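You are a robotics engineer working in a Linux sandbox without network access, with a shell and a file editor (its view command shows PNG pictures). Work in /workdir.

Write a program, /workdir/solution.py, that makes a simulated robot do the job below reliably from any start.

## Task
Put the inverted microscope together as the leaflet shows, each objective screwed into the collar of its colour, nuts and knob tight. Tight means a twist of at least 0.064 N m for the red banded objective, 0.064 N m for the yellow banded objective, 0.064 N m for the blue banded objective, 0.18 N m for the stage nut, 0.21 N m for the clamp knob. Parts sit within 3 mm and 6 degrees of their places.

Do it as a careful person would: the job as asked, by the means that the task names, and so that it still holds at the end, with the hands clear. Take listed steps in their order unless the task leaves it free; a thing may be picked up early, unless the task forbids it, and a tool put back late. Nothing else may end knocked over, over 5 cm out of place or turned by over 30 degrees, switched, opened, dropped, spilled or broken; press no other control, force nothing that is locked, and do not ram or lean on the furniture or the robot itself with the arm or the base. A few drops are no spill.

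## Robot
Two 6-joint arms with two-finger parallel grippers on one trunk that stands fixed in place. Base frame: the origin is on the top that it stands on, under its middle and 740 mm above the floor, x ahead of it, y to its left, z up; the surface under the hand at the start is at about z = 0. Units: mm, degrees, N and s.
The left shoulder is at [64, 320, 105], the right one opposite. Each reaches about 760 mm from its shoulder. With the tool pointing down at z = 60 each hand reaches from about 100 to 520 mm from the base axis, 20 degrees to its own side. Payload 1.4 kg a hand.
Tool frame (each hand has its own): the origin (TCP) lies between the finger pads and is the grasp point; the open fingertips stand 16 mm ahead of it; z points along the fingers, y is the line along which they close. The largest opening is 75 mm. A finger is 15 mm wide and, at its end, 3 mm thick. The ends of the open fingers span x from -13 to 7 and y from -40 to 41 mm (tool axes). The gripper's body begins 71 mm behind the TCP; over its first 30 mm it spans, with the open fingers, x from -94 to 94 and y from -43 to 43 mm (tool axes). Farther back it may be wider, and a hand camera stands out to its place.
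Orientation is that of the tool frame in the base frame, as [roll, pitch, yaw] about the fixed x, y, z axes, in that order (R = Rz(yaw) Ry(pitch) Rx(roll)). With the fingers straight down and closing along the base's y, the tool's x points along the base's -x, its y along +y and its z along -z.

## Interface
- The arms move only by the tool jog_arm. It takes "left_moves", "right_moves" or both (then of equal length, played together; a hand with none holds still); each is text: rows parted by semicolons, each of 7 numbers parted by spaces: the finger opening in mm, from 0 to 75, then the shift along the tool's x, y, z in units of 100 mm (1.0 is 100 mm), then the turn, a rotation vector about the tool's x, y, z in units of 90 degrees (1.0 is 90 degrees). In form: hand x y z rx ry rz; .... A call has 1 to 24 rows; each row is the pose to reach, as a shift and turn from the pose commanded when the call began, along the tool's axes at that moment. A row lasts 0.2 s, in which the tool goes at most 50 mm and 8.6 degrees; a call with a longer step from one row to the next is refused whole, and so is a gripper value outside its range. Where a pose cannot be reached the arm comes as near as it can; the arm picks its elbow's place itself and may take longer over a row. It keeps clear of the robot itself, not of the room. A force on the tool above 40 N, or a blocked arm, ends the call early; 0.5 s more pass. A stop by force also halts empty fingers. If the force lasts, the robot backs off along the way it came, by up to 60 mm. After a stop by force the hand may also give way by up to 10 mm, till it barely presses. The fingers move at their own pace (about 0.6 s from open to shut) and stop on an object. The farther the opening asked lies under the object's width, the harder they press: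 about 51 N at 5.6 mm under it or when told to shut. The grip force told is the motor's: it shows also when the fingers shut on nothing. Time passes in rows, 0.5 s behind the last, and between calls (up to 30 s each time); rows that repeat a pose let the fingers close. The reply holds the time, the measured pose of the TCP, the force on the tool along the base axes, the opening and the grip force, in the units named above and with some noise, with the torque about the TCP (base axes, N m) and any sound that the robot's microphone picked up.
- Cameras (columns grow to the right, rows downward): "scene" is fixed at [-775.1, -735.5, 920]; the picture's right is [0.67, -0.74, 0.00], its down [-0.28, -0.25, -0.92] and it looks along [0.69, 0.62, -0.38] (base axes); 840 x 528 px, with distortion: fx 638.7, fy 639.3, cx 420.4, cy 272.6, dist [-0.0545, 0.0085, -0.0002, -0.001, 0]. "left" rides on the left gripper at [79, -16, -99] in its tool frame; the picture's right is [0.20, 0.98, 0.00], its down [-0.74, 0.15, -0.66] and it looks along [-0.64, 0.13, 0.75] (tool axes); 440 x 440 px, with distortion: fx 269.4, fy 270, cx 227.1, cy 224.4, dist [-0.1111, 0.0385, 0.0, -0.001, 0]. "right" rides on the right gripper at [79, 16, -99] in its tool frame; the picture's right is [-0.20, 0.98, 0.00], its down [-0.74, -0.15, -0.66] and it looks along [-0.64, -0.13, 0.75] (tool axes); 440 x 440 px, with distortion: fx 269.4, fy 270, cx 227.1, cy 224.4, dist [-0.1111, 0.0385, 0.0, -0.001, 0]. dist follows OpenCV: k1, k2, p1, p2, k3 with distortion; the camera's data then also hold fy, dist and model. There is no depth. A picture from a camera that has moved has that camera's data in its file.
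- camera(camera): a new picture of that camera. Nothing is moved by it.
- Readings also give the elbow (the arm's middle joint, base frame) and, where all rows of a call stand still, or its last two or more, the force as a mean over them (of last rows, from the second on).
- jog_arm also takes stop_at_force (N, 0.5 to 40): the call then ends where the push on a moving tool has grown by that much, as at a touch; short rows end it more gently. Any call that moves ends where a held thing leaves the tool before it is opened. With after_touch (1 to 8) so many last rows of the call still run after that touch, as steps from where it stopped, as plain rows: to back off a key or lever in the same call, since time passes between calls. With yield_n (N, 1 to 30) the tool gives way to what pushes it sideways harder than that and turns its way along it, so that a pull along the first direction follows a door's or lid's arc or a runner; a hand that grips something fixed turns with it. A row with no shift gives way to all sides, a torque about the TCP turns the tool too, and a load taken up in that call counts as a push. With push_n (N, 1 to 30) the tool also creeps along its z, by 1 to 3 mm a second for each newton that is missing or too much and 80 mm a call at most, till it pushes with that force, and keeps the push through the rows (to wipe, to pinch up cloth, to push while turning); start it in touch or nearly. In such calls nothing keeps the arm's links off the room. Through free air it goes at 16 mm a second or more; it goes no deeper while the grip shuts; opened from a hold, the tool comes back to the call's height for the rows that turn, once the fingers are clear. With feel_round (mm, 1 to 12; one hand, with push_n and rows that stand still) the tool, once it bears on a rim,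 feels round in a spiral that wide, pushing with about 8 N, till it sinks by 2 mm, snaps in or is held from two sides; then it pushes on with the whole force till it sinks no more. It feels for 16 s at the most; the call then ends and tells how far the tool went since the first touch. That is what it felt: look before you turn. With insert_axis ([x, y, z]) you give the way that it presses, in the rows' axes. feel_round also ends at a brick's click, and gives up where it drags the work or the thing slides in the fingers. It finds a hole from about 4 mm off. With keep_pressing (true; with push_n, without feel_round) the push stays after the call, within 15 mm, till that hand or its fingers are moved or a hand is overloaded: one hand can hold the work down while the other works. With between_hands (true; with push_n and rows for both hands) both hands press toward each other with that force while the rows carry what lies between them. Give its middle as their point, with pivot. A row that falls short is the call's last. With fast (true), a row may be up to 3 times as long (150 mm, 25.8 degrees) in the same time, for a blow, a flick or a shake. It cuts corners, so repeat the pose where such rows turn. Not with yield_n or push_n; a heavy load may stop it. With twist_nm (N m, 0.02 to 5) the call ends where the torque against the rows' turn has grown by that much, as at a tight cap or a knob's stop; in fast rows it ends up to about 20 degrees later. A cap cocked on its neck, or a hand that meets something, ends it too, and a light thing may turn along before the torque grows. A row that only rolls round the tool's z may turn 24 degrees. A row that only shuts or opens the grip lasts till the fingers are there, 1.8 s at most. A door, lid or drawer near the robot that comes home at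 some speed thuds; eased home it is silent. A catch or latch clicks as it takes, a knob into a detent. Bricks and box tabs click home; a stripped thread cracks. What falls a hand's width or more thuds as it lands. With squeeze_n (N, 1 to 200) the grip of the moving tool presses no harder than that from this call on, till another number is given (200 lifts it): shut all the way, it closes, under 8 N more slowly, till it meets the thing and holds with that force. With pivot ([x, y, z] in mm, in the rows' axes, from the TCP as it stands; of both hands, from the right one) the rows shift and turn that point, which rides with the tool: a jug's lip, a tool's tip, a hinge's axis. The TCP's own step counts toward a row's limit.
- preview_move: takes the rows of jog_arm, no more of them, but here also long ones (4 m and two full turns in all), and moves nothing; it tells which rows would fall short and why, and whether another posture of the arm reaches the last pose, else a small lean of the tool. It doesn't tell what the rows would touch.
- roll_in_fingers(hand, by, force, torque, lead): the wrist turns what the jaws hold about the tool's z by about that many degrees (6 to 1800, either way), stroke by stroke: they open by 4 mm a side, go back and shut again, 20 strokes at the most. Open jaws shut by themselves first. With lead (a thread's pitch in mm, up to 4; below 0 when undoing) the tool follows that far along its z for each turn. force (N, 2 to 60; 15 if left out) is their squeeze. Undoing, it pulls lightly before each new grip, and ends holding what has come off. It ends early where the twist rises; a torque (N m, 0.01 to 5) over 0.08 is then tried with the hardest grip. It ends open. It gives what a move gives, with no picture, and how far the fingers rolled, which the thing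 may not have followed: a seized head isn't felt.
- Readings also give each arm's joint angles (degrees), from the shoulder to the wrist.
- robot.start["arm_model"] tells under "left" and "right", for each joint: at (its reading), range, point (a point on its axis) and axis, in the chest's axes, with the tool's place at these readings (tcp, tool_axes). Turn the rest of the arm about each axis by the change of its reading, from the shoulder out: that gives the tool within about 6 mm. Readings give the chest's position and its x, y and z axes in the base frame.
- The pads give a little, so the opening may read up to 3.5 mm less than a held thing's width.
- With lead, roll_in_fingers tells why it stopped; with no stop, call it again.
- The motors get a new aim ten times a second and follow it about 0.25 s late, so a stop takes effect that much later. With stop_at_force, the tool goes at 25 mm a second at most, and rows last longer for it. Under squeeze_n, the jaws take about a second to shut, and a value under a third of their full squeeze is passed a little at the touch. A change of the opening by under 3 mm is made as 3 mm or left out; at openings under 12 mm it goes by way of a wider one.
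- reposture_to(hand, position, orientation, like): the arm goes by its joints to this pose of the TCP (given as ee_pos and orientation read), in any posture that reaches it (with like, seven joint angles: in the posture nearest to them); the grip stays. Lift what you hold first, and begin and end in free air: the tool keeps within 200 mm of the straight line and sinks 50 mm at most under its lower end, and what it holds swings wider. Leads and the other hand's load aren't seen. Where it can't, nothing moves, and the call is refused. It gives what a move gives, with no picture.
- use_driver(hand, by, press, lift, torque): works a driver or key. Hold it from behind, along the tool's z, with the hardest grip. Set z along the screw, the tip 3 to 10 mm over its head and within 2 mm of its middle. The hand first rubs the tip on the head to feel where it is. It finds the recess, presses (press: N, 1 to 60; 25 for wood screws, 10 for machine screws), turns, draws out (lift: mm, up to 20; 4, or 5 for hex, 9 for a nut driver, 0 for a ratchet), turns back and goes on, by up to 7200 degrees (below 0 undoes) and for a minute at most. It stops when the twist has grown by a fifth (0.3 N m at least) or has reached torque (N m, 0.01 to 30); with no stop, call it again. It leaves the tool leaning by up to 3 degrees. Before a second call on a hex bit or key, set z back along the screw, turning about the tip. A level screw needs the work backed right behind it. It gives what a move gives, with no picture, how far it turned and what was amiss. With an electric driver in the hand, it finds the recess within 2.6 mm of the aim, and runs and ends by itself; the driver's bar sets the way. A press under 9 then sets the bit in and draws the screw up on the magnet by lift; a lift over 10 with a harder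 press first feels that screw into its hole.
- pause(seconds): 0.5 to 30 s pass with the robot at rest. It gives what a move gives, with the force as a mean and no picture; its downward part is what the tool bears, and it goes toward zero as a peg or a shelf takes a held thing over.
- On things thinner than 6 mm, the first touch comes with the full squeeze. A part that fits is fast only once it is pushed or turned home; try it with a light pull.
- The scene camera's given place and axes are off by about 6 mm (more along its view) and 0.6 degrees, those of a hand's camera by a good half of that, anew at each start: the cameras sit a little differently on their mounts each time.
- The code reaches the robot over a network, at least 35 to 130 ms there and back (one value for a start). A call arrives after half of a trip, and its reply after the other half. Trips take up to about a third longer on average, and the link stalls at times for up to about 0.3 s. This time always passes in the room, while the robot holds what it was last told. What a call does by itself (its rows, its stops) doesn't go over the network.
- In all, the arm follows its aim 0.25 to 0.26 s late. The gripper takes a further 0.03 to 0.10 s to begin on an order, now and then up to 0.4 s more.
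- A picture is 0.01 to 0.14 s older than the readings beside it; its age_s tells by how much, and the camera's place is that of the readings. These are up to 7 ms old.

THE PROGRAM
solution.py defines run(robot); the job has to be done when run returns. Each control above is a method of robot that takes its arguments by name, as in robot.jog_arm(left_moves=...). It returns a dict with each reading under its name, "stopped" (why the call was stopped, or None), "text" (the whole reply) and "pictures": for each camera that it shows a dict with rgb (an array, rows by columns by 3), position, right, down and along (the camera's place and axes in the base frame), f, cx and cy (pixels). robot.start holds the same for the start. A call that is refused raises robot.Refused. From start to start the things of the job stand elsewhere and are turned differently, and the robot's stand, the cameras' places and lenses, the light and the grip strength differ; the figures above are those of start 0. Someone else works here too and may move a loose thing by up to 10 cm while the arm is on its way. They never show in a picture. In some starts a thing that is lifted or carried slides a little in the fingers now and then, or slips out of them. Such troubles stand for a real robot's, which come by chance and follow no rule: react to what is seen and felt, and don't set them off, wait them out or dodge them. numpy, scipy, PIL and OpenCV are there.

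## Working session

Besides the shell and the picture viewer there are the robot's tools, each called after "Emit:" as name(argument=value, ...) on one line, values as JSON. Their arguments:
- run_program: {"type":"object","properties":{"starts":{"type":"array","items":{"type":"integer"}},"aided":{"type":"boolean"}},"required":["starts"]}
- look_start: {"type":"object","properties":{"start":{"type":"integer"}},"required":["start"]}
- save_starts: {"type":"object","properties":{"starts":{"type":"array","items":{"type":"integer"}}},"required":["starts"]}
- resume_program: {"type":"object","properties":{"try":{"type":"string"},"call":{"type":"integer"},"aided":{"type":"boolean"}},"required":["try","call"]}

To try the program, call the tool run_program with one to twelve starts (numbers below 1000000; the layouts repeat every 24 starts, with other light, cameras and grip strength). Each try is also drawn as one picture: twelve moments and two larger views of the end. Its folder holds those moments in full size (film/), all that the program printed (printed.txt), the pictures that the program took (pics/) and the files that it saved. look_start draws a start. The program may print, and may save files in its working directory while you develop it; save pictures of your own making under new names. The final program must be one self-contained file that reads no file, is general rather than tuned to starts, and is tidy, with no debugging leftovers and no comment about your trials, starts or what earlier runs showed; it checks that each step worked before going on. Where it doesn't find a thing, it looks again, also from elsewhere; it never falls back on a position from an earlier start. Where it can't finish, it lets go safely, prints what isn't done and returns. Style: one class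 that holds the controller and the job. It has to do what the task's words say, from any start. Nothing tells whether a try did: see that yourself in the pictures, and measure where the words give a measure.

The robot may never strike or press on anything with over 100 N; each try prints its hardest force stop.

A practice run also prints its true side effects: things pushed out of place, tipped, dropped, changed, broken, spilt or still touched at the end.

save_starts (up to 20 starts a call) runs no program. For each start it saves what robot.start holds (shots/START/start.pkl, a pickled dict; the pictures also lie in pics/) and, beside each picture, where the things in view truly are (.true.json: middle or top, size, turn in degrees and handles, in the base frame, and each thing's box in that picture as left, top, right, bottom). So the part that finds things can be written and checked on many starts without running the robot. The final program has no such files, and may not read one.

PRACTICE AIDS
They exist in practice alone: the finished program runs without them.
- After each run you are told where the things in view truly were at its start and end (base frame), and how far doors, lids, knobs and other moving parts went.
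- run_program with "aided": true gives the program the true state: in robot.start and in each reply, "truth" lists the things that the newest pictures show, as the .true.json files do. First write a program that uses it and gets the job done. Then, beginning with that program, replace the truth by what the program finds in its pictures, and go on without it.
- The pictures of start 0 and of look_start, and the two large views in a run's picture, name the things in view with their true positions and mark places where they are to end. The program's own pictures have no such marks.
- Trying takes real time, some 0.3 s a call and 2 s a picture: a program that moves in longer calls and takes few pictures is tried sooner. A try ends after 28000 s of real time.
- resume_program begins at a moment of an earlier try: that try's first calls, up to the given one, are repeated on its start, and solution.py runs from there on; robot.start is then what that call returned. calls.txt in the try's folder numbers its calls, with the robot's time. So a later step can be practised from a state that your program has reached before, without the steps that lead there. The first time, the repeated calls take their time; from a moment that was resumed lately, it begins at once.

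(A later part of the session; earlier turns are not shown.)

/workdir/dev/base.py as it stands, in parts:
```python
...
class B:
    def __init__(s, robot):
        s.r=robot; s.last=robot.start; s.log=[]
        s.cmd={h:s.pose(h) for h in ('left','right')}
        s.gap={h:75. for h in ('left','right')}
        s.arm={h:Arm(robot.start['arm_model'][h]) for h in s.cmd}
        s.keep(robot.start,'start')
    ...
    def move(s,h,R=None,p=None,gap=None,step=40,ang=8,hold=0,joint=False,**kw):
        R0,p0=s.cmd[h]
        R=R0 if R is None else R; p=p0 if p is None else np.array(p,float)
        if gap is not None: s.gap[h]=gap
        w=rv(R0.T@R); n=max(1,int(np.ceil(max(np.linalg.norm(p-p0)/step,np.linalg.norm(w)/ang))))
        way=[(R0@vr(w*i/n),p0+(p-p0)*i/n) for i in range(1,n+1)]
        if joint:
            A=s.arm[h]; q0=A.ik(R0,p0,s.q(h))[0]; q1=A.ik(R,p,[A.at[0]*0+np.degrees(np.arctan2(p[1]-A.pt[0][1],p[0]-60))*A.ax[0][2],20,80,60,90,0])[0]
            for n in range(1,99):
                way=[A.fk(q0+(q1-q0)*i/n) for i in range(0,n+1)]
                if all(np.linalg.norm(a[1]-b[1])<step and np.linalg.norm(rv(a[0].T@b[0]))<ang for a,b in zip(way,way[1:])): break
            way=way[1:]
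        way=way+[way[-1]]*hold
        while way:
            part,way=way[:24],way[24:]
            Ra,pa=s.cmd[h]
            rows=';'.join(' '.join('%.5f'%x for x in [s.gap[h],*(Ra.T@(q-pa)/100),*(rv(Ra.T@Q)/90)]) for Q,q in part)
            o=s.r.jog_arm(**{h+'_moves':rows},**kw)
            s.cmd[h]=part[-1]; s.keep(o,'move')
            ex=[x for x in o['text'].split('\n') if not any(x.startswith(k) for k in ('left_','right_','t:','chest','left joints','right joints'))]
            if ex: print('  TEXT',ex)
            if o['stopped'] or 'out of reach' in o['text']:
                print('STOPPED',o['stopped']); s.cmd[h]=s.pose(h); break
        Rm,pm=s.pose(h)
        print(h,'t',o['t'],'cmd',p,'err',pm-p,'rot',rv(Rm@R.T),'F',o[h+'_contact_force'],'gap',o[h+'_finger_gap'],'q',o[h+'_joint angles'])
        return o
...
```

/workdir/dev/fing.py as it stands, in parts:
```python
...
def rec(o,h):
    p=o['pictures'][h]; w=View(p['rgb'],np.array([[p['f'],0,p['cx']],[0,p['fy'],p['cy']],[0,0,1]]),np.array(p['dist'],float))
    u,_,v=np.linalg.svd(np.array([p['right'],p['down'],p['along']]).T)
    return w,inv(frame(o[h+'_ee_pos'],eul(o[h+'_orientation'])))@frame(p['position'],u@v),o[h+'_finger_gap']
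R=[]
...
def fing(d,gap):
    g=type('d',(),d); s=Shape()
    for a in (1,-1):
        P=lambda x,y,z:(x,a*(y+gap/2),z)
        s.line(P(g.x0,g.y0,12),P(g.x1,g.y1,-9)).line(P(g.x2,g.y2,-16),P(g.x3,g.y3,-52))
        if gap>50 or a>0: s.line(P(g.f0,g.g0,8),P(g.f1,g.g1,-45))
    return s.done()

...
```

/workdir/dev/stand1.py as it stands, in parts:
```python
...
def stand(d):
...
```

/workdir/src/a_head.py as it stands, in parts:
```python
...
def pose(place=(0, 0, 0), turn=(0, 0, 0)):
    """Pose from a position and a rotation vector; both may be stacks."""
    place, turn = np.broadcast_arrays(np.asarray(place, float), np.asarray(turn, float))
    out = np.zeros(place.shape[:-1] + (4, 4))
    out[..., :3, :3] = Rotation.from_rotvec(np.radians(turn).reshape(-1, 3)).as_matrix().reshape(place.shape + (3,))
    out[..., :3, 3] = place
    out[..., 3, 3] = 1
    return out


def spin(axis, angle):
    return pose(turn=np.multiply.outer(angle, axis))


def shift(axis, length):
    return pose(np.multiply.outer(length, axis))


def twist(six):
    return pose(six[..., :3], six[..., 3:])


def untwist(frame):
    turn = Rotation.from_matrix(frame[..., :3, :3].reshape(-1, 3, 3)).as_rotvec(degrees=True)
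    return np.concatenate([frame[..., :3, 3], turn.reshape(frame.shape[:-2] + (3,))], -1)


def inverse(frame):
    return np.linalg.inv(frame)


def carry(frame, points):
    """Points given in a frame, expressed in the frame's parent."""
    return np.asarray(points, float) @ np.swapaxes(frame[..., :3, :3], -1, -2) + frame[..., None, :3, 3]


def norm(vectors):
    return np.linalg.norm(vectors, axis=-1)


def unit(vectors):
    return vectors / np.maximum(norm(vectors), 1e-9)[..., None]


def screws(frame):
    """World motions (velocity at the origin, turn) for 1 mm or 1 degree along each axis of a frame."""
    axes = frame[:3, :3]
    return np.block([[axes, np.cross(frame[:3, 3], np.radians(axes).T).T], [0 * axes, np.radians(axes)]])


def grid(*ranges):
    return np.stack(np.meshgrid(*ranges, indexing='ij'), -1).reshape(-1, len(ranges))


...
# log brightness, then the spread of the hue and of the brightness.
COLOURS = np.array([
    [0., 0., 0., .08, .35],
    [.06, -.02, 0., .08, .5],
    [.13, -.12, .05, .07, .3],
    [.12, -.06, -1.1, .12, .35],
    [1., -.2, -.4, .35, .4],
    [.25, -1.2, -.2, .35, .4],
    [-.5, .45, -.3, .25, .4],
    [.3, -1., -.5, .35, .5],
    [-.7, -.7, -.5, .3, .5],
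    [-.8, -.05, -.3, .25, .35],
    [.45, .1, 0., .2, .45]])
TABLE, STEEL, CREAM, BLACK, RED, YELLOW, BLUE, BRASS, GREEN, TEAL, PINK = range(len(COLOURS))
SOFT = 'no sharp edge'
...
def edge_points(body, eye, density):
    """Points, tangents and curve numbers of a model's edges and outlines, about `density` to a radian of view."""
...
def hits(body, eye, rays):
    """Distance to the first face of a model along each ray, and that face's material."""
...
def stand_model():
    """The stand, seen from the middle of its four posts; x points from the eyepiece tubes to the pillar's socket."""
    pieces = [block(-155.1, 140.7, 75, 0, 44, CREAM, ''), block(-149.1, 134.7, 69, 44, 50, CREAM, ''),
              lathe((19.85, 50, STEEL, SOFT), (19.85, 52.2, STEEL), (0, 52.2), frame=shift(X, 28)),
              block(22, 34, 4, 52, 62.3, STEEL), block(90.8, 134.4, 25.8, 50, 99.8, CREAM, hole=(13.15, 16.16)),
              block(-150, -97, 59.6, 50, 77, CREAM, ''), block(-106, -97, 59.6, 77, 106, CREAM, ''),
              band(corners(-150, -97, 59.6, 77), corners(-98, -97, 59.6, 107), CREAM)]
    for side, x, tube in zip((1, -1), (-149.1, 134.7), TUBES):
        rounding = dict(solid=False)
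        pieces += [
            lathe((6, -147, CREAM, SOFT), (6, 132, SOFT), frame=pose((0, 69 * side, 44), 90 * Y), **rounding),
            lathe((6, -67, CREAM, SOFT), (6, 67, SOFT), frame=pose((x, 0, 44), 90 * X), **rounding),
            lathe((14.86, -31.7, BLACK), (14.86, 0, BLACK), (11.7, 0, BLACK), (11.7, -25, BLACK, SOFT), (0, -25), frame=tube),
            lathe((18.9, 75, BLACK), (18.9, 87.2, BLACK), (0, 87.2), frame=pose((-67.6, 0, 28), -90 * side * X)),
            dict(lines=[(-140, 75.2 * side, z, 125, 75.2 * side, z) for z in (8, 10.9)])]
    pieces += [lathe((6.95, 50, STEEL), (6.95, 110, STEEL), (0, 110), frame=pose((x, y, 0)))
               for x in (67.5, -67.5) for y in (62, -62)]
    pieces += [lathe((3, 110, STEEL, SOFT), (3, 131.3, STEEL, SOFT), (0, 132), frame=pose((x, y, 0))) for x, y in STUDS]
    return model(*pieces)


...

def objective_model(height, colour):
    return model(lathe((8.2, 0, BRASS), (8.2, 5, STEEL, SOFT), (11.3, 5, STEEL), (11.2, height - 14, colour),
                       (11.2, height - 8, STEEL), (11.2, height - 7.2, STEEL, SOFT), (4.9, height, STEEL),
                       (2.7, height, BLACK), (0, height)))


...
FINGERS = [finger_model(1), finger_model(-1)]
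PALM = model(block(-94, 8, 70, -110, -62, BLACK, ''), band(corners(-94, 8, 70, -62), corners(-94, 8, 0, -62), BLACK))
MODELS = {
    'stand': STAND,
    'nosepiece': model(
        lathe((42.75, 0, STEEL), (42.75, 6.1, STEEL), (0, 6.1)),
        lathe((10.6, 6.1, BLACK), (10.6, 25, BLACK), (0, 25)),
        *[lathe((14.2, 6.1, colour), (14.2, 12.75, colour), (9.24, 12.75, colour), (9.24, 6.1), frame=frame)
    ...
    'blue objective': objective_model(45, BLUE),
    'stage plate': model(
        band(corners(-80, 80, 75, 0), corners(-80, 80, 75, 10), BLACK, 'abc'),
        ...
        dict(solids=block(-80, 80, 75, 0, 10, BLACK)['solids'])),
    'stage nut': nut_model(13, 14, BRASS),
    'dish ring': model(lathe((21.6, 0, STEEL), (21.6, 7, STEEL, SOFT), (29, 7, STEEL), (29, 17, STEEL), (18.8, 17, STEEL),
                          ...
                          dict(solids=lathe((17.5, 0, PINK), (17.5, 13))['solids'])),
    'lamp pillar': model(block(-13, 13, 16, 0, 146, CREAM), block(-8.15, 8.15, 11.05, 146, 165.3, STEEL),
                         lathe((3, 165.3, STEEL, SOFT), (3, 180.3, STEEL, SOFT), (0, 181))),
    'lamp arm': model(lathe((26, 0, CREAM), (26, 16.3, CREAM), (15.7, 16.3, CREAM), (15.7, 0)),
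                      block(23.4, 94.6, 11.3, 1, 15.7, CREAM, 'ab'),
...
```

```bash
cd /workdir; python - <<'E'
s=open('src/a_head.py').read()
a=s.index("COLOURS = np.array(["); b=s.index("TABLE, STEEL")
s=s[:a]+'''COLOURS = np.array([
    [0., 0., -.05, .05, .35],
    [.02, -.01, -.05, .07, .55],
    [.06, -.08, 0., .045, .5],
    [.02, 0., -1.25, .12, .45],
    [.9, -.06, -.7, .4, .6],
    [.22, -1.1, -.1, .45, .6],
    [-.45, .5, -.5, .27, .6],
    [.27, -.85, -.45, .35, .6],
    [-.65, -.48, -.7, .3, .7],
    [-.9, .02, -.55, .3, .5],
    [.48, .05, -.2, .22, .6]])
'''+s[b:]
s+='''

# ---------------------------------------------------------------- the arms

# Each joint's place in the frame before it, and its axis: heading, shoulder,
# elbow, wrist pitch, wrist side, roll.
JOINTS = [((0, 0, 0), Z), ((20, 0, 105), Y), ((0, 0, 264), Y), ((-60, 0, 245), Y), ((0, 0, 74), -X), ((0, 0, 0), Z)]
TOOL = pose((44, 0, 165.9))
LIMITS = np.array([(-140, 140), (-86, 116), (5, 172), (-86, 86), (-85, 85), (-115, 115)])
MIDDLE = np.array([0, 20, 90, 60, 0, 0])

# An arm's errors, as slices of its share of the filter's state: a small shift
# and turn ahead of each joint and of the tool, each joint's gain, bend and
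# sag, the camera's mount, and the drift that none of these explain.
LINKS, GAIN, BEND, SAG, MOUNT, DRIFT = (slice(*ends) for ends in ((0, 42), (42, 48), (48, 54), (54, 60), (60, 66), (66, 72)))
ARM_SPREAD = np.r_[
    (2, 2, 3, 1, 1, 2), (.5, .5, .5, .15, 2, .15), (.5, .5, .5, .15, 2, .15), (.5, .5, .5, .15, 2, .15),
    (.5, .5, .5, 2, .15, .15), (.5, .5, .5, .15, .15, 2), (.5, .5, .5, .15, .15, .15),
    [1.] * 6, [.3] * 6, (0, .3, .3, .3, 0, 0), (3, 3, 4, .25, .25, .25), (.35, .35, .35, .12, .12, .12)]


def chain(base, joints, errors=np.zeros(len(ARM_SPREAD))):
    """Frames of the six joints and of the tool. Joints or errors may be stacks."""
    offset = (joints - MIDDLE) / 100
    lean = np.sin(np.radians(np.cumsum(joints * [0, 1, 1, 1, 0, 0], -1)))
    load = np.cumsum(lean[..., ::-1] * [0, 0, .3, .5, .5, 0], -1)[..., ::-1]
    joints = joints + errors[..., GAIN] * offset + errors[..., BEND] * offset ** 2 + errors[..., SAG] * load
    slips = twist(errors[..., LINKS].reshape(errors.shape[:-1] + (7, 6)))
    frames = [base]
    for i, (place, axis) in enumerate(JOINTS):
        frames.append(frames[-1] @ pose(place) @ slips[..., i, :, :] @ spin(axis, joints[..., i]))
    return frames[1:] + [frames[-1] @ TOOL @ slips[..., 6, :, :] @ twist(errors[..., DRIFT])]


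def solve(base, tool):
    """Joint angles for tool poses, and how many degrees they have to spare (below zero: out of reach)."""
    wrist = inverse(base) @ tool @ inverse(TOOL)
    place = wrist[..., :3, 3]
    heading = np.degrees(np.arctan2(place[..., 1], place[..., 0]))
    axes = spin(Z, -heading) @ wrist
    pitch = np.arctan2(axes[..., 0, 2], axes[..., 2, 2]) % (2 * np.pi)
    side = np.degrees(np.arcsin(np.clip(axes[..., 1, 2], -1, 1)))
    roll = np.degrees(np.arctan2(-axes[..., 0, 1] * np.cos(pitch) + axes[..., 2, 1] * np.sin(pitch),
                                 axes[..., 0, 0] * np.cos(pitch) - axes[..., 2, 0] * np.sin(pitch)))
    out, up = axes[..., 0, 3] - 20 - 74 * np.sin(pitch), axes[..., 2, 3] - 105 - 74 * np.cos(pitch)
    upper, fore = 264, np.hypot(60, 245)
    bend = np.arccos(np.clip((out ** 2 + up ** 2 - upper ** 2 - fore ** 2) / (2 * upper * fore), -1, 1))
    shoulder = np.degrees(np.arctan2(out, up) - np.arctan2(fore * np.sin(bend), upper + fore * np.cos(bend)))
    elbow = np.degrees(bend + np.arctan2(60, 245))
    joints = np.stack([heading, shoulder, elbow, np.degrees(pitch) - shoulder - elbow, side, roll], -1)
    spare = np.minimum(joints - LIMITS[:, 0], LIMITS[:, 1] - joints).min(-1)
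    return joints, np.minimum(spare, np.degrees(bend) - 15)


def project(view, points):
    """Pixels of points given in the camera's frame."""
    depth = np.maximum(points[..., 2], 1)
    x, y = points[..., 0] / depth, points[..., 1] / depth
    r = np.minimum(x * x + y * y, 2.5)
    k1, k2, p1, p2 = view.distortion[:4].tolist()
    (fx, _, cx), (_, fy, cy) = view.lens[:2].tolist()
    scale = 1 + (k1 + k2 * r) * r + 2 * (p1 * y + p2 * x)
    return np.stack([(x * scale + p2 * r) * fx + cx, (y * scale + p1 * r) * fy + cy], -1)


def rays_of(view, pixels):
    flat = cv2.undistortPoints(np.asarray(pixels, float).reshape(-1, 1, 2), view.lens, view.distortion)[:, 0]
    return unit(np.c_[flat, np.ones(len(flat))])


def in_picture(view, pixels):
    return ((pixels > 4) & (pixels < np.array(view.image.shape[1::-1]) - 5)).all(-1)


def sample(image, pixels):
    pixels = pixels.astype(np.float32)
    return cv2.remap(image, pixels[..., 0], pixels[..., 1], cv2.INTER_CUBIC, borderMode=cv2.BORDER_REPLICATE)


def cast(scene, rays):
    """Depth, material and owner of what each ray from the camera meets. The scene lists (model, pose in the camera)."""
    depth, material, owner = np.full(len(rays), np.inf), np.full(len(rays), TABLE), np.full(len(rays), -1)
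    for index, (body, frame) in enumerate(scene):
        centre = carry(frame, [body.centre])[0]
        spare = centre @ centre - body.radius ** 2
        near = np.flatnonzero(rays @ centre > (np.sqrt(spare) if spare > 0 else -np.inf))
        if len(near):
            distance, found = hits(body, inverse(frame)[:3, 3], rays[near] @ frame[:3, :3])
            first = distance < depth[near]
            depth[near[first]], material[near[first]], owner[near[first]] = distance[first], found[first], index
    return depth, material, owner


def subset(record, keep):
    return Record(**{key: value[keep] for key, value in vars(record).items()})


def trace(view, scene, subjects, spacing=4., aside=2., framed=True):
    """The edge points of some of a scene's things that the camera should see, with the materials on both sides."""
    focal, parts = view.lens[0, 0], []
    for index in subjects:
        body, frame = scene[index]
        local, tangent, curve = edge_points(body, inverse(frame)[:3, 3], focal / spacing)
        parts.append((local, carry(frame, local), tangent @ frame[:3, :3].T, curve + 1000 * index))
    local, point, tangent, curve = map(np.concatenate, zip(*parts))
    pixel, distance = project(view, point), norm(point)
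    along = project(view, point + .1 * tangent) - pixel
    edges = Record(local=local, point=point, pixel=pixel, normal=unit(along)[:, ::-1] * [1, -1], curve=curve, owner=curve // 1000)
    edges = subset(edges, (point[:, 2] > 20) & (norm(along) * distance > .025 * focal) & (in_picture(view, pixel) | (not framed)))
    edges = subset(edges, cast(scene, unit(edges.point))[0] > norm(edges.point) - .8)
    step = np.c_[edges.normal, 0 * edges.curve] * edges.point[:, 2:] * aside / focal
    depth, material, owner = (x.reshape(2, -1).T for x in cast(scene, unit(np.r_[edges.point - step, edges.point + step])))
    edges.sides = material
    covered = (owner != edges.owner[:, None]) & (depth < norm(edges.point)[:, None] - 5)
    return subset(edges, ~covered.any(1))


def colour_steps(edges):
    """The change of log colour to expect across each edge."""
    red, blue, light = COLOURS[:, :3].T
    colours = np.c_[red, 0 * red, blue] + (light - (red + blue) / 3)[:, None]
    return colours[edges.sides[:, 1]] - colours[edges.sides[:, 0]]


def elbow_room(edges):
    """Pixels from each edge point to the next parallel edge that could be taken for it, backward and forward."""
    a, b = cKDTree(edges.pixel).query_pairs(9, output_type='ndarray').T
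    a, b = np.r_[a, b], np.r_[b, a]
    strong, apart, normal = norm(colour_steps(edges)) > .5, edges.pixel[b] - edges.pixel[a], edges.normal[a]
    across = (apart * normal).sum(1)
    rival = ((edges.curve[a] != edges.curve[b]) & (abs((normal * edges.normal[b]).sum(1)) > .9)
             & (norm(apart) ** 2 - across ** 2 < 6) & ~strong[a])
    room = np.full((len(strong), 2), 99.)
    np.minimum.at(room, (a[rival], (across[rival] > 0).astype(int)), abs(across[rival]))
    return room


def measure(view, edges, pixel, reach, room=None):
    """Offset along the normal to the likeliest edge in the picture, and a weight from 0 (none) to 1 (clear)."""
    steps = np.arange(-reach - 1, reach + 1.01, .5)
    line = pixel[:, None] + edges.normal[:, None] * steps[:, None]
    profile = sum(sample(view.image, line + edges.normal[:, None, ::-1] * [k, -k]) for k in (-1.2, 0, 1.2)) / 3
    slope, expected = profile[:, 2:] - profile[:, :-2], colour_steps(edges)
    signed = (slope * unit(expected)[:, None]).sum(2)
    strength = np.where(norm(expected)[:, None] > .5, np.maximum(signed, 0), norm(slope)) / np.sqrt(3) / view.grain
    before, here, after, steps = strength[:, :-2], strength[:, 1:-1], strength[:, 2:], steps[2:-2]
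    peak = (here >= before) & (here > after) & (here > 1) & in_picture(view, line[:, 2:-2])
    if room is not None:
        peak &= (steps > -room[:, :1] / 2) & (steps < room[:, 1:] / 2)
    merit = peak * np.sqrt(np.minimum(here, 12)) * np.exp(-.5 * (steps / (.6 * reach)) ** 2)
    best = np.arange(len(pixel)), merit.argmax(1)
    fine = .25 * (before - after)[best] / np.minimum((before + after - 2 * here)[best], -1e-6)
    return np.where(merit[best] > 0, steps[best[1]] + fine, reach), np.minimum(here[best] / 5, 1) * (merit[best] > 0)


def hues(image):
    """Log red/green, log blue/green and log brightness of each pixel."""
    logs = np.log(cv2.GaussianBlur(image, (0, 0), .7) + 8)
    return np.dstack([logs[..., 0] - logs[..., 1], logs[..., 2] - logs[..., 1], np.log(np.exp(logs).mean(2))])


def likeness(view, slack):
    """Maps of how well each pixel, or one within `slack`, shows each material and each of eight edge directions."""
    if slack not in view.maps:
        tone = hues(view.image) - view.table
        maps = [1 / (1 + (((tone[..., :2] - colour[:2]) ** 2).sum(2) / colour[3] ** 2
                          + ((tone[..., 2] - colour[2]) / colour[4]) ** 2) ** 2 / 6) for colour in COLOURS.astype(np.float32)]
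        smooth = cv2.GaussianBlur(view.image, (0, 0), .6)
        across, down = (cv2.Sobel(smooth, cv2.CV_32F, *order, scale=1 / 8) for order in ((1, 0), (0, 1)))
        pixels = np.dstack(np.meshgrid(*map(np.arange, view.image.shape[1::-1])))
        for angle in np.arange(8) * np.pi / 8:
            cos, sin = float(np.cos(angle)), float(np.sin(angle))
            steep = norm(across * cos + down * sin)
            crest = np.all([steep >= sample(steep, pixels + [k * cos, k * sin]) for k in (1, -1)], 0)
            clear = (steep - 1.3 * norm(down * cos - across * sin)) / view.grain
            maps.append(crest * np.clip(clear / 1.5 - .2, 0, 1))
        disc = cv2.getStructuringElement(cv2.MORPH_ELLIPSE, (2 * slack + 1,) * 2)
        maps[len(COLOURS):] = [cv2.dilate(m, disc) for m in maps[len(COLOURS):]]
        view.maps[slack] = np.array([cv2.GaussianBlur(m, (0, 0), .5 * slack) for m in maps], np.float32)
    return view.maps[slack]


def rate(view, edges, frames, slack):
    """How well traced edges agree with the picture at each of many poses in the camera, from 0 to 1."""
    maps = likeness(view, slack)
    pixel = project(view, carry(frames, edges.local).astype(np.float32))
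    shown = in_picture(view, pixel)

    def read(layer, where):
        u, v = np.clip(where + .5, 0, np.array(maps.shape[:0:-1]) - 1).astype(int).transpose(2, 0, 1)
        return maps[layer, v, u], view.open[v, u]

    direction = np.round(np.arctan2(edges.normal[:, 1], edges.normal[:, 0]) * 8 / np.pi).astype(int) % 8
    edge, free = read(direction + len(COLOURS), pixel)
    colour = [read(edges.sides[:, i], pixel + k * (slack + 1) * edges.normal)[0] for i, k in enumerate((-1, 1))]
    weight = np.where(edges.sides[:, 0] == edges.sides[:, 1], .4, 1)
    seen = weight * shown * free
    agreement = (.15 + .85 * edge) * (.1 + .9 * colour[0]) ** .5 * (.1 + .9 * colour[1]) ** .5
    return (agreement * seen).sum(1) / (.75 * seen.sum(1) + .25 * weight.sum() + 2)
'''
open('src/a_head.py','w').write(s)
E
cat > src/b_see.py <<'E'


STOCK = {kind: 2 if kind in ('stage nut', 'eyepiece', 'eyecup') else 1 for kind in MODELS}
# Turn about its own axis after which a thing looks the same (0: any turn).
PERIOD = {'stand': 360, 'nosepiece': 360, 'lamp arm': 360, 'stage plate': 180, 'lamp pillar': 180}
ON_TABLE = (5, 5, .1, .1, .1, 5)


class Setback(Exception):
    """A step did not go as planned and has to be tried again."""


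class Assembler:
    """Controls both arms, keeps track of all things, and does the job."""

    def __init__(self, robot):
        self.robot = robot
        self.state, self.cov = np.zeros(0), np.zeros((0, 0))
        self.things = []
        self.arms = [self.new_arm(name) for name in ('left', 'right')]
        self.note(robot.start)

    # ------------------------------------------------------------ the filter

    def new_slots(self, spread):
        start = len(self.state)
        self.state, self.cov = np.pad(self.state, (0, len(spread))), np.pad(self.cov, (0, len(spread)))
        slots = np.arange(start, len(self.state))
        self.cov[slots, slots] = np.square(spread)
        return slots

    def new_arm(self, name):
        start = self.robot.start
        foot = np.add(start['arm_model'][name]['point'][0], start['chest position'])
        read = self.read_pose(start, name)
        return Record(name=name, base=pose((*foot[:2], 0)), slots=self.new_slots(ARM_SPREAD), aim=read, last_look=read,
                      mount=inverse(read) @ self.camera_pose(start['pictures'][name]), opening=75., table=None)

    @staticmethod
    def read_pose(reply, name):
        turn = Rotation.from_euler('xyz', reply[name + '_orientation'], degrees=True)
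        return pose(reply[name + '_ee_pos'], turn.as_rotvec(degrees=True))

    @staticmethod
    def camera_pose(picture):
        turn = Rotation.from_matrix(np.transpose([picture[key] for key in ('right', 'down', 'along')]))
        return pose(picture['position'], turn.as_rotvec(degrees=True))

    def note(self, reply):
        for arm in self.arms:
            arm.read, arm.gap = self.read_pose(reply, arm.name), reply[arm.name + '_finger_gap']
            arm.force, arm.torque = (np.array(reply[arm.name + key]) for key in ('_contact_force', '_wrist_torque'))

    def tool(self, arm, state=None):
        """Where a hand truly is."""
        state = self.state if state is None else state
        return chain(arm.base, solve(arm.base, arm.read)[0], state[..., arm.slots])[-1]

    def camera(self, arm, state=None):
        state = self.state if state is None else state
        return self.tool(arm, state) @ arm.mount @ twist(state[..., arm.slots[MOUNT]])

    def place_of(self, thing, state=None):
        """Where a thing truly is. It rests on the table, in a hand or on the stand."""
        state = self.state if state is None else state
        own = thing.frame @ twist(state[thing.slots])
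        if thing.carrier is None:
            return own
        return (self.tool if self.is_arm(thing.carrier) else self.place_of)(thing.carrier, state) @ own

    def is_arm(self, carrier):
        return any(carrier is arm for arm in self.arms)

    def put(self, thing, frame, spread, carrier=None):
        """Start a thing's estimate afresh, at a pose in its carrier."""
        thing.frame, thing.carrier = frame, carrier
        self.state[thing.slots] = self.cov[thing.slots] = self.cov[:, thing.slots] = 0
        self.cov[thing.slots, thing.slots] = np.square(spread)

    def motions(self, state):
        """For each hand, camera and thing: the world motion that each entry of the state gives it."""
        found = {}
        for arm in self.arms:
            nudged = np.tile(state, (len(arm.slots), 1))
            nudged[np.arange(len(arm.slots)), arm.slots] += .01
            for key, locate in ((id(arm), self.tool), (arm.name, self.camera)):
                here, found[key] = locate(arm, state), np.zeros((6, len(state)))
                found[key][:, arm.slots] = screws(here) @ untwist(inverse(here) @ locate(arm, nudged)).T / .01
        for thing in sorted(self.known(), key=lambda thing: thing.carrier is not None):
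            found[id(thing)] = found.get(id(thing.carrier), np.zeros((6, len(state)))).copy()
            found[id(thing)][:, thing.slots] = screws(self.place_of(thing, state))
        return found

    def known(self, kind=None):
        return [thing for thing in self.things if thing.frame is not None and kind in (None, thing.kind)]

    # ------------------------------------------------------------ seeing

    def picture(self, arm):
        """Take a picture, and let the drift forget as much as the hand has moved since the last one."""
        shot = self.robot.camera(camera=arm.name)['pictures'][arm.name]
        arm.read = self.camera_pose(shot) @ inverse(arm.mount)
        moved, arm.last_look = untwist(inverse(arm.last_look) @ arm.read), arm.read
        keep, slots = np.exp(-.05 - norm(moved[:3]) / 120 - norm(moved[3:]) / 30), arm.slots[DRIFT]
        self.state[slots] *= keep
        self.cov[slots] *= keep
        self.cov[:, slots] *= keep
        self.cov[slots, slots] += (1 - keep ** 2) * ARM_SPREAD[DRIFT] ** 2
        image = cv2.GaussianBlur(np.asarray(shot['rgb'], np.float32), (0, 0), .6)
        noise = np.median(norm(image[:200, 2:] - image[:200, :-2]))
        view = Record(arm=arm, image=image, grain=max(.6 * noise, .008 * np.median(image[:200])), maps={},
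                      lens=np.array([[shot['f'], 0, shot['cx']], [0, shot['fy'], shot['cy']], [0, 0, 1]]),
                      distortion=np.array(shot['dist'], float))
        rows, columns = image.shape[:2]
        pixels = grid(np.arange(2, rows, 4), np.arange(2, columns, 4))[:, ::-1]
        rays, camera = rays_of(view, pixels), self.camera(arm)
        owner = cast(self.scene(arm, self.state), rays)[2]
        hand = ((owner >= 0) & (owner < 3)).reshape(-1, len(range(2, columns, 4))).astype(np.uint8)
        view.open = cv2.dilate(cv2.resize(hand, (columns, rows), interpolation=cv2.INTER_NEAREST), np.ones((7, 7))) == 0
        bare = pixels[(owner < 0) & self.in_work_area(self.on_level(camera, rays, 0)) & view.open[pixels[:, 1], pixels[:, 0]]]
        if len(bare) > 1500 or arm.table is None:
            arm.table = np.median(hues(image)[bare[:, 1], bare[:, 0]], 0)
        view.table = arm.table
        return view

    @staticmethod
    def on_level(camera, rays, height):
        """Where rays from a camera meet a level plane."""
        rays = rays @ camera[:3, :3].T
        return camera[:3, 3] + rays * ((height - camera[2, 3]) / np.minimum(rays[:, 2], -1e-3))[:, None]

    def in_work_area(self, points):
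        reach = np.array([norm(points[..., :2] - arm.base[:2, 3]) for arm in self.arms])
        return (reach.min(0) < 720) & (reach.min(0) > 90) & (norm(points[..., :2]) > 70) & (points[..., 0] > -50)

    def scene(self, arm, state):
        """Models and poses in a hand's camera: its fingers, its palm, then all known things."""
        seen_from = inverse(self.camera(arm, state))
        tool = seen_from @ self.tool(arm, state)
        hand = [(finger, tool @ shift(Y, side * arm.gap / 2)) for finger, side in zip(FINGERS, (1, -1))] + [(PALM, tool)]
        return hand + [(MODELS[thing.kind], seen_from @ self.place_of(thing, state)) for thing in self.known()]

    def match(self, view, things, reaches=(3, 2.5, 2, 2), fingers=False, guess=None):
        """Fit the state to a picture's edges, without yet believing it.

        `guess` maps points in the camera to where a coarse search has found them.
        """
        arm, state = view.arm, self.state.copy()
        owners = [arm] * 3 + self.known()
        subjects = [i for i, owner in enumerate(owners) if any(owner is thing for thing in things) or i < 2 * fingers]
        motions, cov = self.motions(state), self.cov
        for stage, reach in enumerate([None] * (guess is not None) + list(reaches)):
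            scene, camera = self.scene(arm, state), self.camera(arm, state)
            if stage % 2 == 0 or stage == 1 and guess is not None:
                edges = trace(view, scene, subjects)
                if not len(edges.curve):
                    return Record(state=self.state, cov=self.cov, quality={}, extent={}, surprise=0)
                room = elbow_room(edges)
            frames = np.array([frame for _, frame in scene])
            point = carry(frames[edges.owner], edges.local[:, None])[:, 0]
            pixel = project(view, point)
            if reach is None:
                offset = ((project(view, carry(guess, point)) - pixel) * edges.normal).sum(1)
                clear, weight = 0 * offset, .2
            else:
                offset, clear = measure(view, edges, pixel, reach, room if reach <= 3 else None)
                weight = clear * (room.min(1) > 2.2) / (1 + (offset / (.25 * reach)) ** 2) / (.17 * reach) ** 2
            weight = weight * np.minimum(1, 5 / np.bincount(edges.curve)[edges.curve])
            slope = np.stack([((project(view, point + .01 * axis) - pixel) * edges.normal).sum(1) / .01
                              for axis in (X, Y, Z)], -1) @ camera[:3, :3].T
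            rows = np.c_[slope, np.cross(carry(camera, point), slope)]
            information, pull = np.zeros_like(self.cov), np.zeros_like(state)
            for index in np.unique(edges.owner):
                mine, motion = edges.owner == index, motions[id(owners[index])] - motions[arm.name]
                weighted = rows[mine].T * weight[mine]
                information += motion.T @ (weighted @ rows[mine]) @ motion
                pull += motion.T @ (weighted @ (offset[mine] + rows[mine] @ (motion @ (state - self.state))))
            gain = np.linalg.inv(np.eye(len(state)) + information @ self.cov)
            cov = self.cov @ gain
            state, surprise = self.state + cov @ pull, (gain @ pull) @ cov @ pull
        plain = edges.sides[:, 0] == edges.sides[:, 1]
        count = np.where(plain, .3, 1) * np.where(room.min(1) > 2.2, 1, .2)
        agreed = np.bincount(edges.owner, count * (clear > .2) * (abs(offset) < .9), len(owners))
        extent = np.bincount(edges.owner, count, len(owners))
        return Record(state=state, cov=(cov + cov.T) / 2, surprise=surprise,
                      quality={id(owners[i]): agreed[i] / (extent[i] + 1) for i in subjects},
                      extent={id(owners[i]): extent[i] for i in subjects})

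    def believe(self, fit):
        self.state, self.cov = fit.state, fit.cov

    def search(self, view, kind, count=3):
        """The likeliest poses of a kind of thing standing on the table, best first, with their ratings."""
        body, camera, period = MODELS[kind], self.camera(view.arm), PERIOD.get(kind, 0)
        slack = 2 if body.radius < 80 else 4 if body.radius < 150 else 5
        rows, columns = view.open.shape
        pixels = grid(np.arange(0, columns, slack), np.arange(0, rows, slack))
        points = self.on_level(camera, rays_of(view, pixels), body.centre[2])
        distance = norm(points - camera[:3, 3])
        pixel_size = body.radius * view.lens[0, 0] / distance
        keep = self.in_work_area(points) & (distance < 650) & (pixel_size < 330)
        for thing in self.known():
            keep &= self.distance_to([thing], points) > 0
        materials = np.r_[body.cones[:, 10], body.quads[:, 12]]
        key = CREAM if CREAM in materials else int(materials.max() if kind.count('objective') == 0 else materials[3])
        if key != STEEL:
            present = (likeness(view, slack)[key] < .6) | ~view.open
            keep &= cv2.distanceTransform(present.astype(np.uint8), cv2.DIST_L2, 3)[pixels[:, 1], pixels[:, 0]] < .5 * pixel_size
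        cells, found = (pixels // (22 * slack)) @ [1, 100], []
        for cell in np.unique(cells[keep]):
            spots = points[keep & (cells == cell)]
            size = pixel_size[keep & (cells == cell)].mean()
            turns = np.arange(0, 30, np.clip(130 * slack / size, 5, 15)) if period else np.zeros(1)
            for yaw in np.arange(0, period or 1, 30):
                frames = pose(spots[:, None], (yaw + turns)[:, None] * Z).reshape(-1, 4, 4) @ pose(-body.centre)
                middle = pose(spots.mean(0), (yaw + turns.mean()) * Z) @ pose(-body.centre)
                edges = trace(view, [(body, inverse(camera) @ middle)], [0], max(3, size / 7), slack + 1, False)
                edges = subset(edges, slice(None, None, len(edges.curve) // 70 + 1))
                rating = rate(view, edges, inverse(camera) @ frames, slack)
                found.append((rating.max(), frames[rating.argmax()]))
        best = []
        for rating, frame in sorted(found, key=lambda item: -item[0]):
            change = [untwist(inverse(other) @ frame) for _, other in best]
            if len(best) < count and all(norm(c[:3]) > .4 * body.radius or period and abs(c[5]) > 25 for c in change):
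                best.append((rating, frame))
        return best

    def distance_to(self, things, points):
        """Signed distance from points to the nearest solid of some things."""
        nearest = np.full(points.shape[:-1], np.inf)
        for thing in things:
            local = carry(inverse(self.place_of(thing)), points)
            for solid in MODELS[thing.kind].solids:
                beyond = abs(carry(solid[:12].reshape(3, 4), local))
                if not solid[13]:
                    beyond = np.stack([norm(beyond[..., :2]), 0 * beyond[..., 0] - 1e3, beyond[..., 2]], -1)
                beyond -= solid[12:]
                nearest = np.minimum(nearest, norm(np.maximum(beyond, 0)) + np.minimum(beyond.max(-1), 0))
        return nearest
E
cat > dev/off.py <<'E'
import sys,pickle,time,os
import numpy as np
np.set_printoptions(precision=2,suppress=True,linewidth=180)
for f in sorted(os.listdir('/workdir/src')):
    if f[0] in 'abcd' and f.endswith('.py'): SRC=globals().get('SRC','')+open('/workdir/src/'+f).read()
open('/tmp/sol.py','w').write(SRC); sys.path.insert(0,'/tmp')
from sol import *
import sol
def overlay(A,view,scale=2,gain=1.3,extra=(),state=None,box=(0,0,440,400),text=''):
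    im=cv2.resize((np.clip(view.image/255*gain,0,1)**.8*255).astype('uint8'),None,fx=scale,fy=scale,interpolation=cv2.INTER_CUBIC)
    st=A.state if state is None else state
    sc=A.scene(view.arm,st)+[(MODELS[k],inverse(A.camera(view.arm,st))@T) for k,T in extra]
    e=trace(view,sc,range(len(sc)),3)
    for u,o in zip((e.pixel+.5)*scale-.5,e.owner): cv2.circle(im,(int(u[0]*16),int(u[1]*16)),12,(255,0,255) if o<len(sc)-len(extra) else (255,255,0),-1,cv2.LINE_AA,4)
    im=np.ascontiguousarray(im[int(box[1]*scale):int(box[3]*scale),int(box[0]*scale):int(box[2]*scale)][::-1,::-1]); cv2.putText(im,text,(3,14),0,.5,(255,255,0)); return im
def save(name,ims,cols=2):
    h=max(i.shape[0] for i in ims); w=max(i.shape[1] for i in ims); M=np.zeros((h*((len(ims)+cols-1)//cols),w*cols,3),'uint8')
    for k,i in enumerate(ims): M[h*(k//cols):h*(k//cols)+i.shape[0],w*(k%cols):w*(k%cols)+i.shape[1]]=i
    cv2.imwrite(name,M[:,:,::-1])
class Fake:
    def __init__(s,start): s.start=start; s.next=start
    def camera(s,camera): return s.next
E
cat > dev/t3.py <<'E'
from off import *
l=pickle.load(open('runs/004_start0/log.pkl','rb')); R=Fake(l[0][2]); A=Assembler(R); arm=A.arms[0]
q,sp=solve(arm.base,arm.read); print(q,sp,R.start['left_joint angles'],untwist(inverse(arm.read)@chain(arm.base,q)[-1]))
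q,sp=solve(A.arms[1].base,A.arms[1].read); print(q,sp,R.start['right_joint angles'])
for s in range(20):
    R=Fake(pickle.load(open(f'shots/{s}/start.pkl','rb'))); A=Assembler(R); arm=A.arms[0]; t=time.time()
    v=A.picture(arm); t1=time.time(); f=A.match(v,[],(8,7,6,5,4,3,2,2),True); print(s,round(v.grain,2),v.table,f.quality.values(),f.surprise,arm.mount[:3,:3]@f.state[arm.slots[MOUNT]][:3],t1-t,time.time()-t1)
print(pickle.load(open('dev/fing.pkl','rb'))[1][::2,:3])
E
python dev/t3.py
```

```text
[ 78.6    0.84 102.48  76.6    0.12  78.3 ] 9.395297947612335 [-78.6, 0.8, 0.0, 102.5, 76.6, 90.1, -78.4] [-0.  0. -0. -0. -0.  0.]
[ 0.25 25.23 72.76 82.41  0.1   0.55] 3.5909514084527814 [0.2, 25.3, 0.0, 72.6, 82.6, 89.9, 0.6]
0 0.9 [-0.12  0.13  4.79] dict_values([np.float64(0.9122807017543859)]) 4.685734605641471 [ 0.93 -2.69 -4.27] 0.019521713256835938 0.032982587814331055
1 0.88 [-0.14  0.08  4.68] dict_values([np.float64(0.8688524590163934)]) 2.5182576112292754 [ 0.13 -0.43 -0.92] 0.017216205596923828 0.029262304306030273
2 1.17 [-0.07  0.07  4.54] dict_values([np.float64(0.8524590163934426)]) 0.5647051325481653 [ 1.61  0.32 -1.05] 0.016385316848754883 0.029641389846801758
3 1.08 [-0.1   0.05  4.47] dict_values([np.float64(0.8448275862068966)]) 1.0152058477254755 [ 2.96  0.3  -1.95] 0.015912294387817383 0.029241323471069336
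4 1.3 [-0.11  0.1   4.6 ] dict_values([np.float64(0.9682539682539683)]) 1.120338043290063 [ 1.12 -0.03  2.49] 0.015325546264648438 0.02941727638244629
5 0.87 [-0.06  0.06  4.51] dict_values([np.float64(0.8524590163934426)]) 1.5115661452600833 [ 0.55 -2.26  0.19] 0.014971494674682617 0.02904987335205078
6 0.84 [-0.15  0.1   4.52] dict_values([np.float64(0.8852459016393442)]) 0.9618465795186495 [ 1.29 -2.24  0.07] 0.014485836029052734 0.03092503547668457
7 1.43 [-0.12  0.15  4.47] dict_values([np.float64(0.3333333333333333)]) 2.3891547921979495 [ 1.38  2.32 -1.53] 0.01628589630126953 0.030095577239990234
8 0.82 [-0.11  0.12  4.71] dict_values([np.float64(0.8947368421052632)]) 2.358809396410866 [ 1.26  0.77 -4.16] 0.014545917510986328 0.028937816619873047
9 0.96 [-0.12  0.08  4.7 ] dict_values([np.float64(0.8666666666666667)]) 1.8740614042250758 [-2.94  0.74 -1.62] 0.015614748001098633 0.029334545135498047
10 1.47 [-0.08  0.04  4.55] dict_values([np.float64(0.9661016949152542)]) 3.428167244188108 [-0.54  1.6  -4.32] 0.015512466430664062 0.02917194366455078
11 1.26 [-0.12  0.09  4.81] dict_values([np.float64(0.9206349206349206)]) 2.404884259656221 [-2.72 -1.7   2.04] 0.015960216522216797 0.029473066329956055
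12 1.43 [-0.11  0.08  4.66] dict_values([np.float64(0.859375)]) 4.239879358557166 [-1.59 -2.59  4.69] 0.014710664749145508 0.029330015182495117
13 1.82 [-0.09  0.05  4.58] dict_values([np.float64(0.9193548387096774)]) 1.5230682671220688 [-2.58  2.33  1.81] 0.016326189041137695 0.029322147369384766
14 0.71 [-0.13  0.1   4.56] dict_values([np.float64(0.9649122807017544)]) 4.798886801230239 [ 3.34  1.77 -6.89] 0.014695882797241211 0.029033184051513672
15 1.06 [-0.11  0.07  4.67] dict_values([np.float64(0.921875)]) 0.8844136484409932 [-0.08  0.96  2.89] 0.01703476905822754 0.030138731002807617
16 0.91 [-0.15  0.12  4.69] dict_values([np.float64(0.7903225806451613)]) 2.5023070723399314 [0.75 3.63 1.69] 0.015456914901733398 0.029766321182250977
17 1.12 [-0.12  0.08  4.68] dict_values([np.float64(0.9)]) 1.7225377682196168 [ 1.13  1.48 -1.55] 0.015319585800170898 0.029720783233642578
18 1.49 [-0.01 -0.05  4.31] dict_values([np.float64(0.9180327868852459)]) 0.8607894019089368 [ 2.76 -1.21 -0.66] 0.01615142822265625 0.029514789581298828
19 0.8 [-0.13  0.09  4.67] dict_values([np.float64(0.9016393442622951)]) 1.65428602676349 [ 0.99 -1.32  0.07] 0.014860153198242188 0.029416561126708984
[[-3.93 -3.43  4.01]
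 [-0.02 -1.06 -0.79]
 [ 1.01 -0.3  -0.71]
 [ 3.12  0.31 -1.39]
 [ 0.26 -0.11  2.99]
 [ 0.32 -3.1   0.41]
 [ 0.94 -1.78  0.4 ]
 [-0.17  3.96  4.34]
 [ 1.57  0.71 -3.89]
 [-2.92  0.3  -1.12]
 [-1.6   1.29 -3.73]
 [-2.56 -2.57  2.47]
 [-2.09 -2.83  4.91]
 [-1.86  2.04  2.21]
 [ 3.04  1.24 -6.32]
 [ 5.27  1.69 -3.82]
 [ 0.92  3.4   1.98]
 [ 0.39  1.12 -1.32]
 [ 2.22 -1.26 -0.15]
 [ 0.99 -1.39  0.28]]
```

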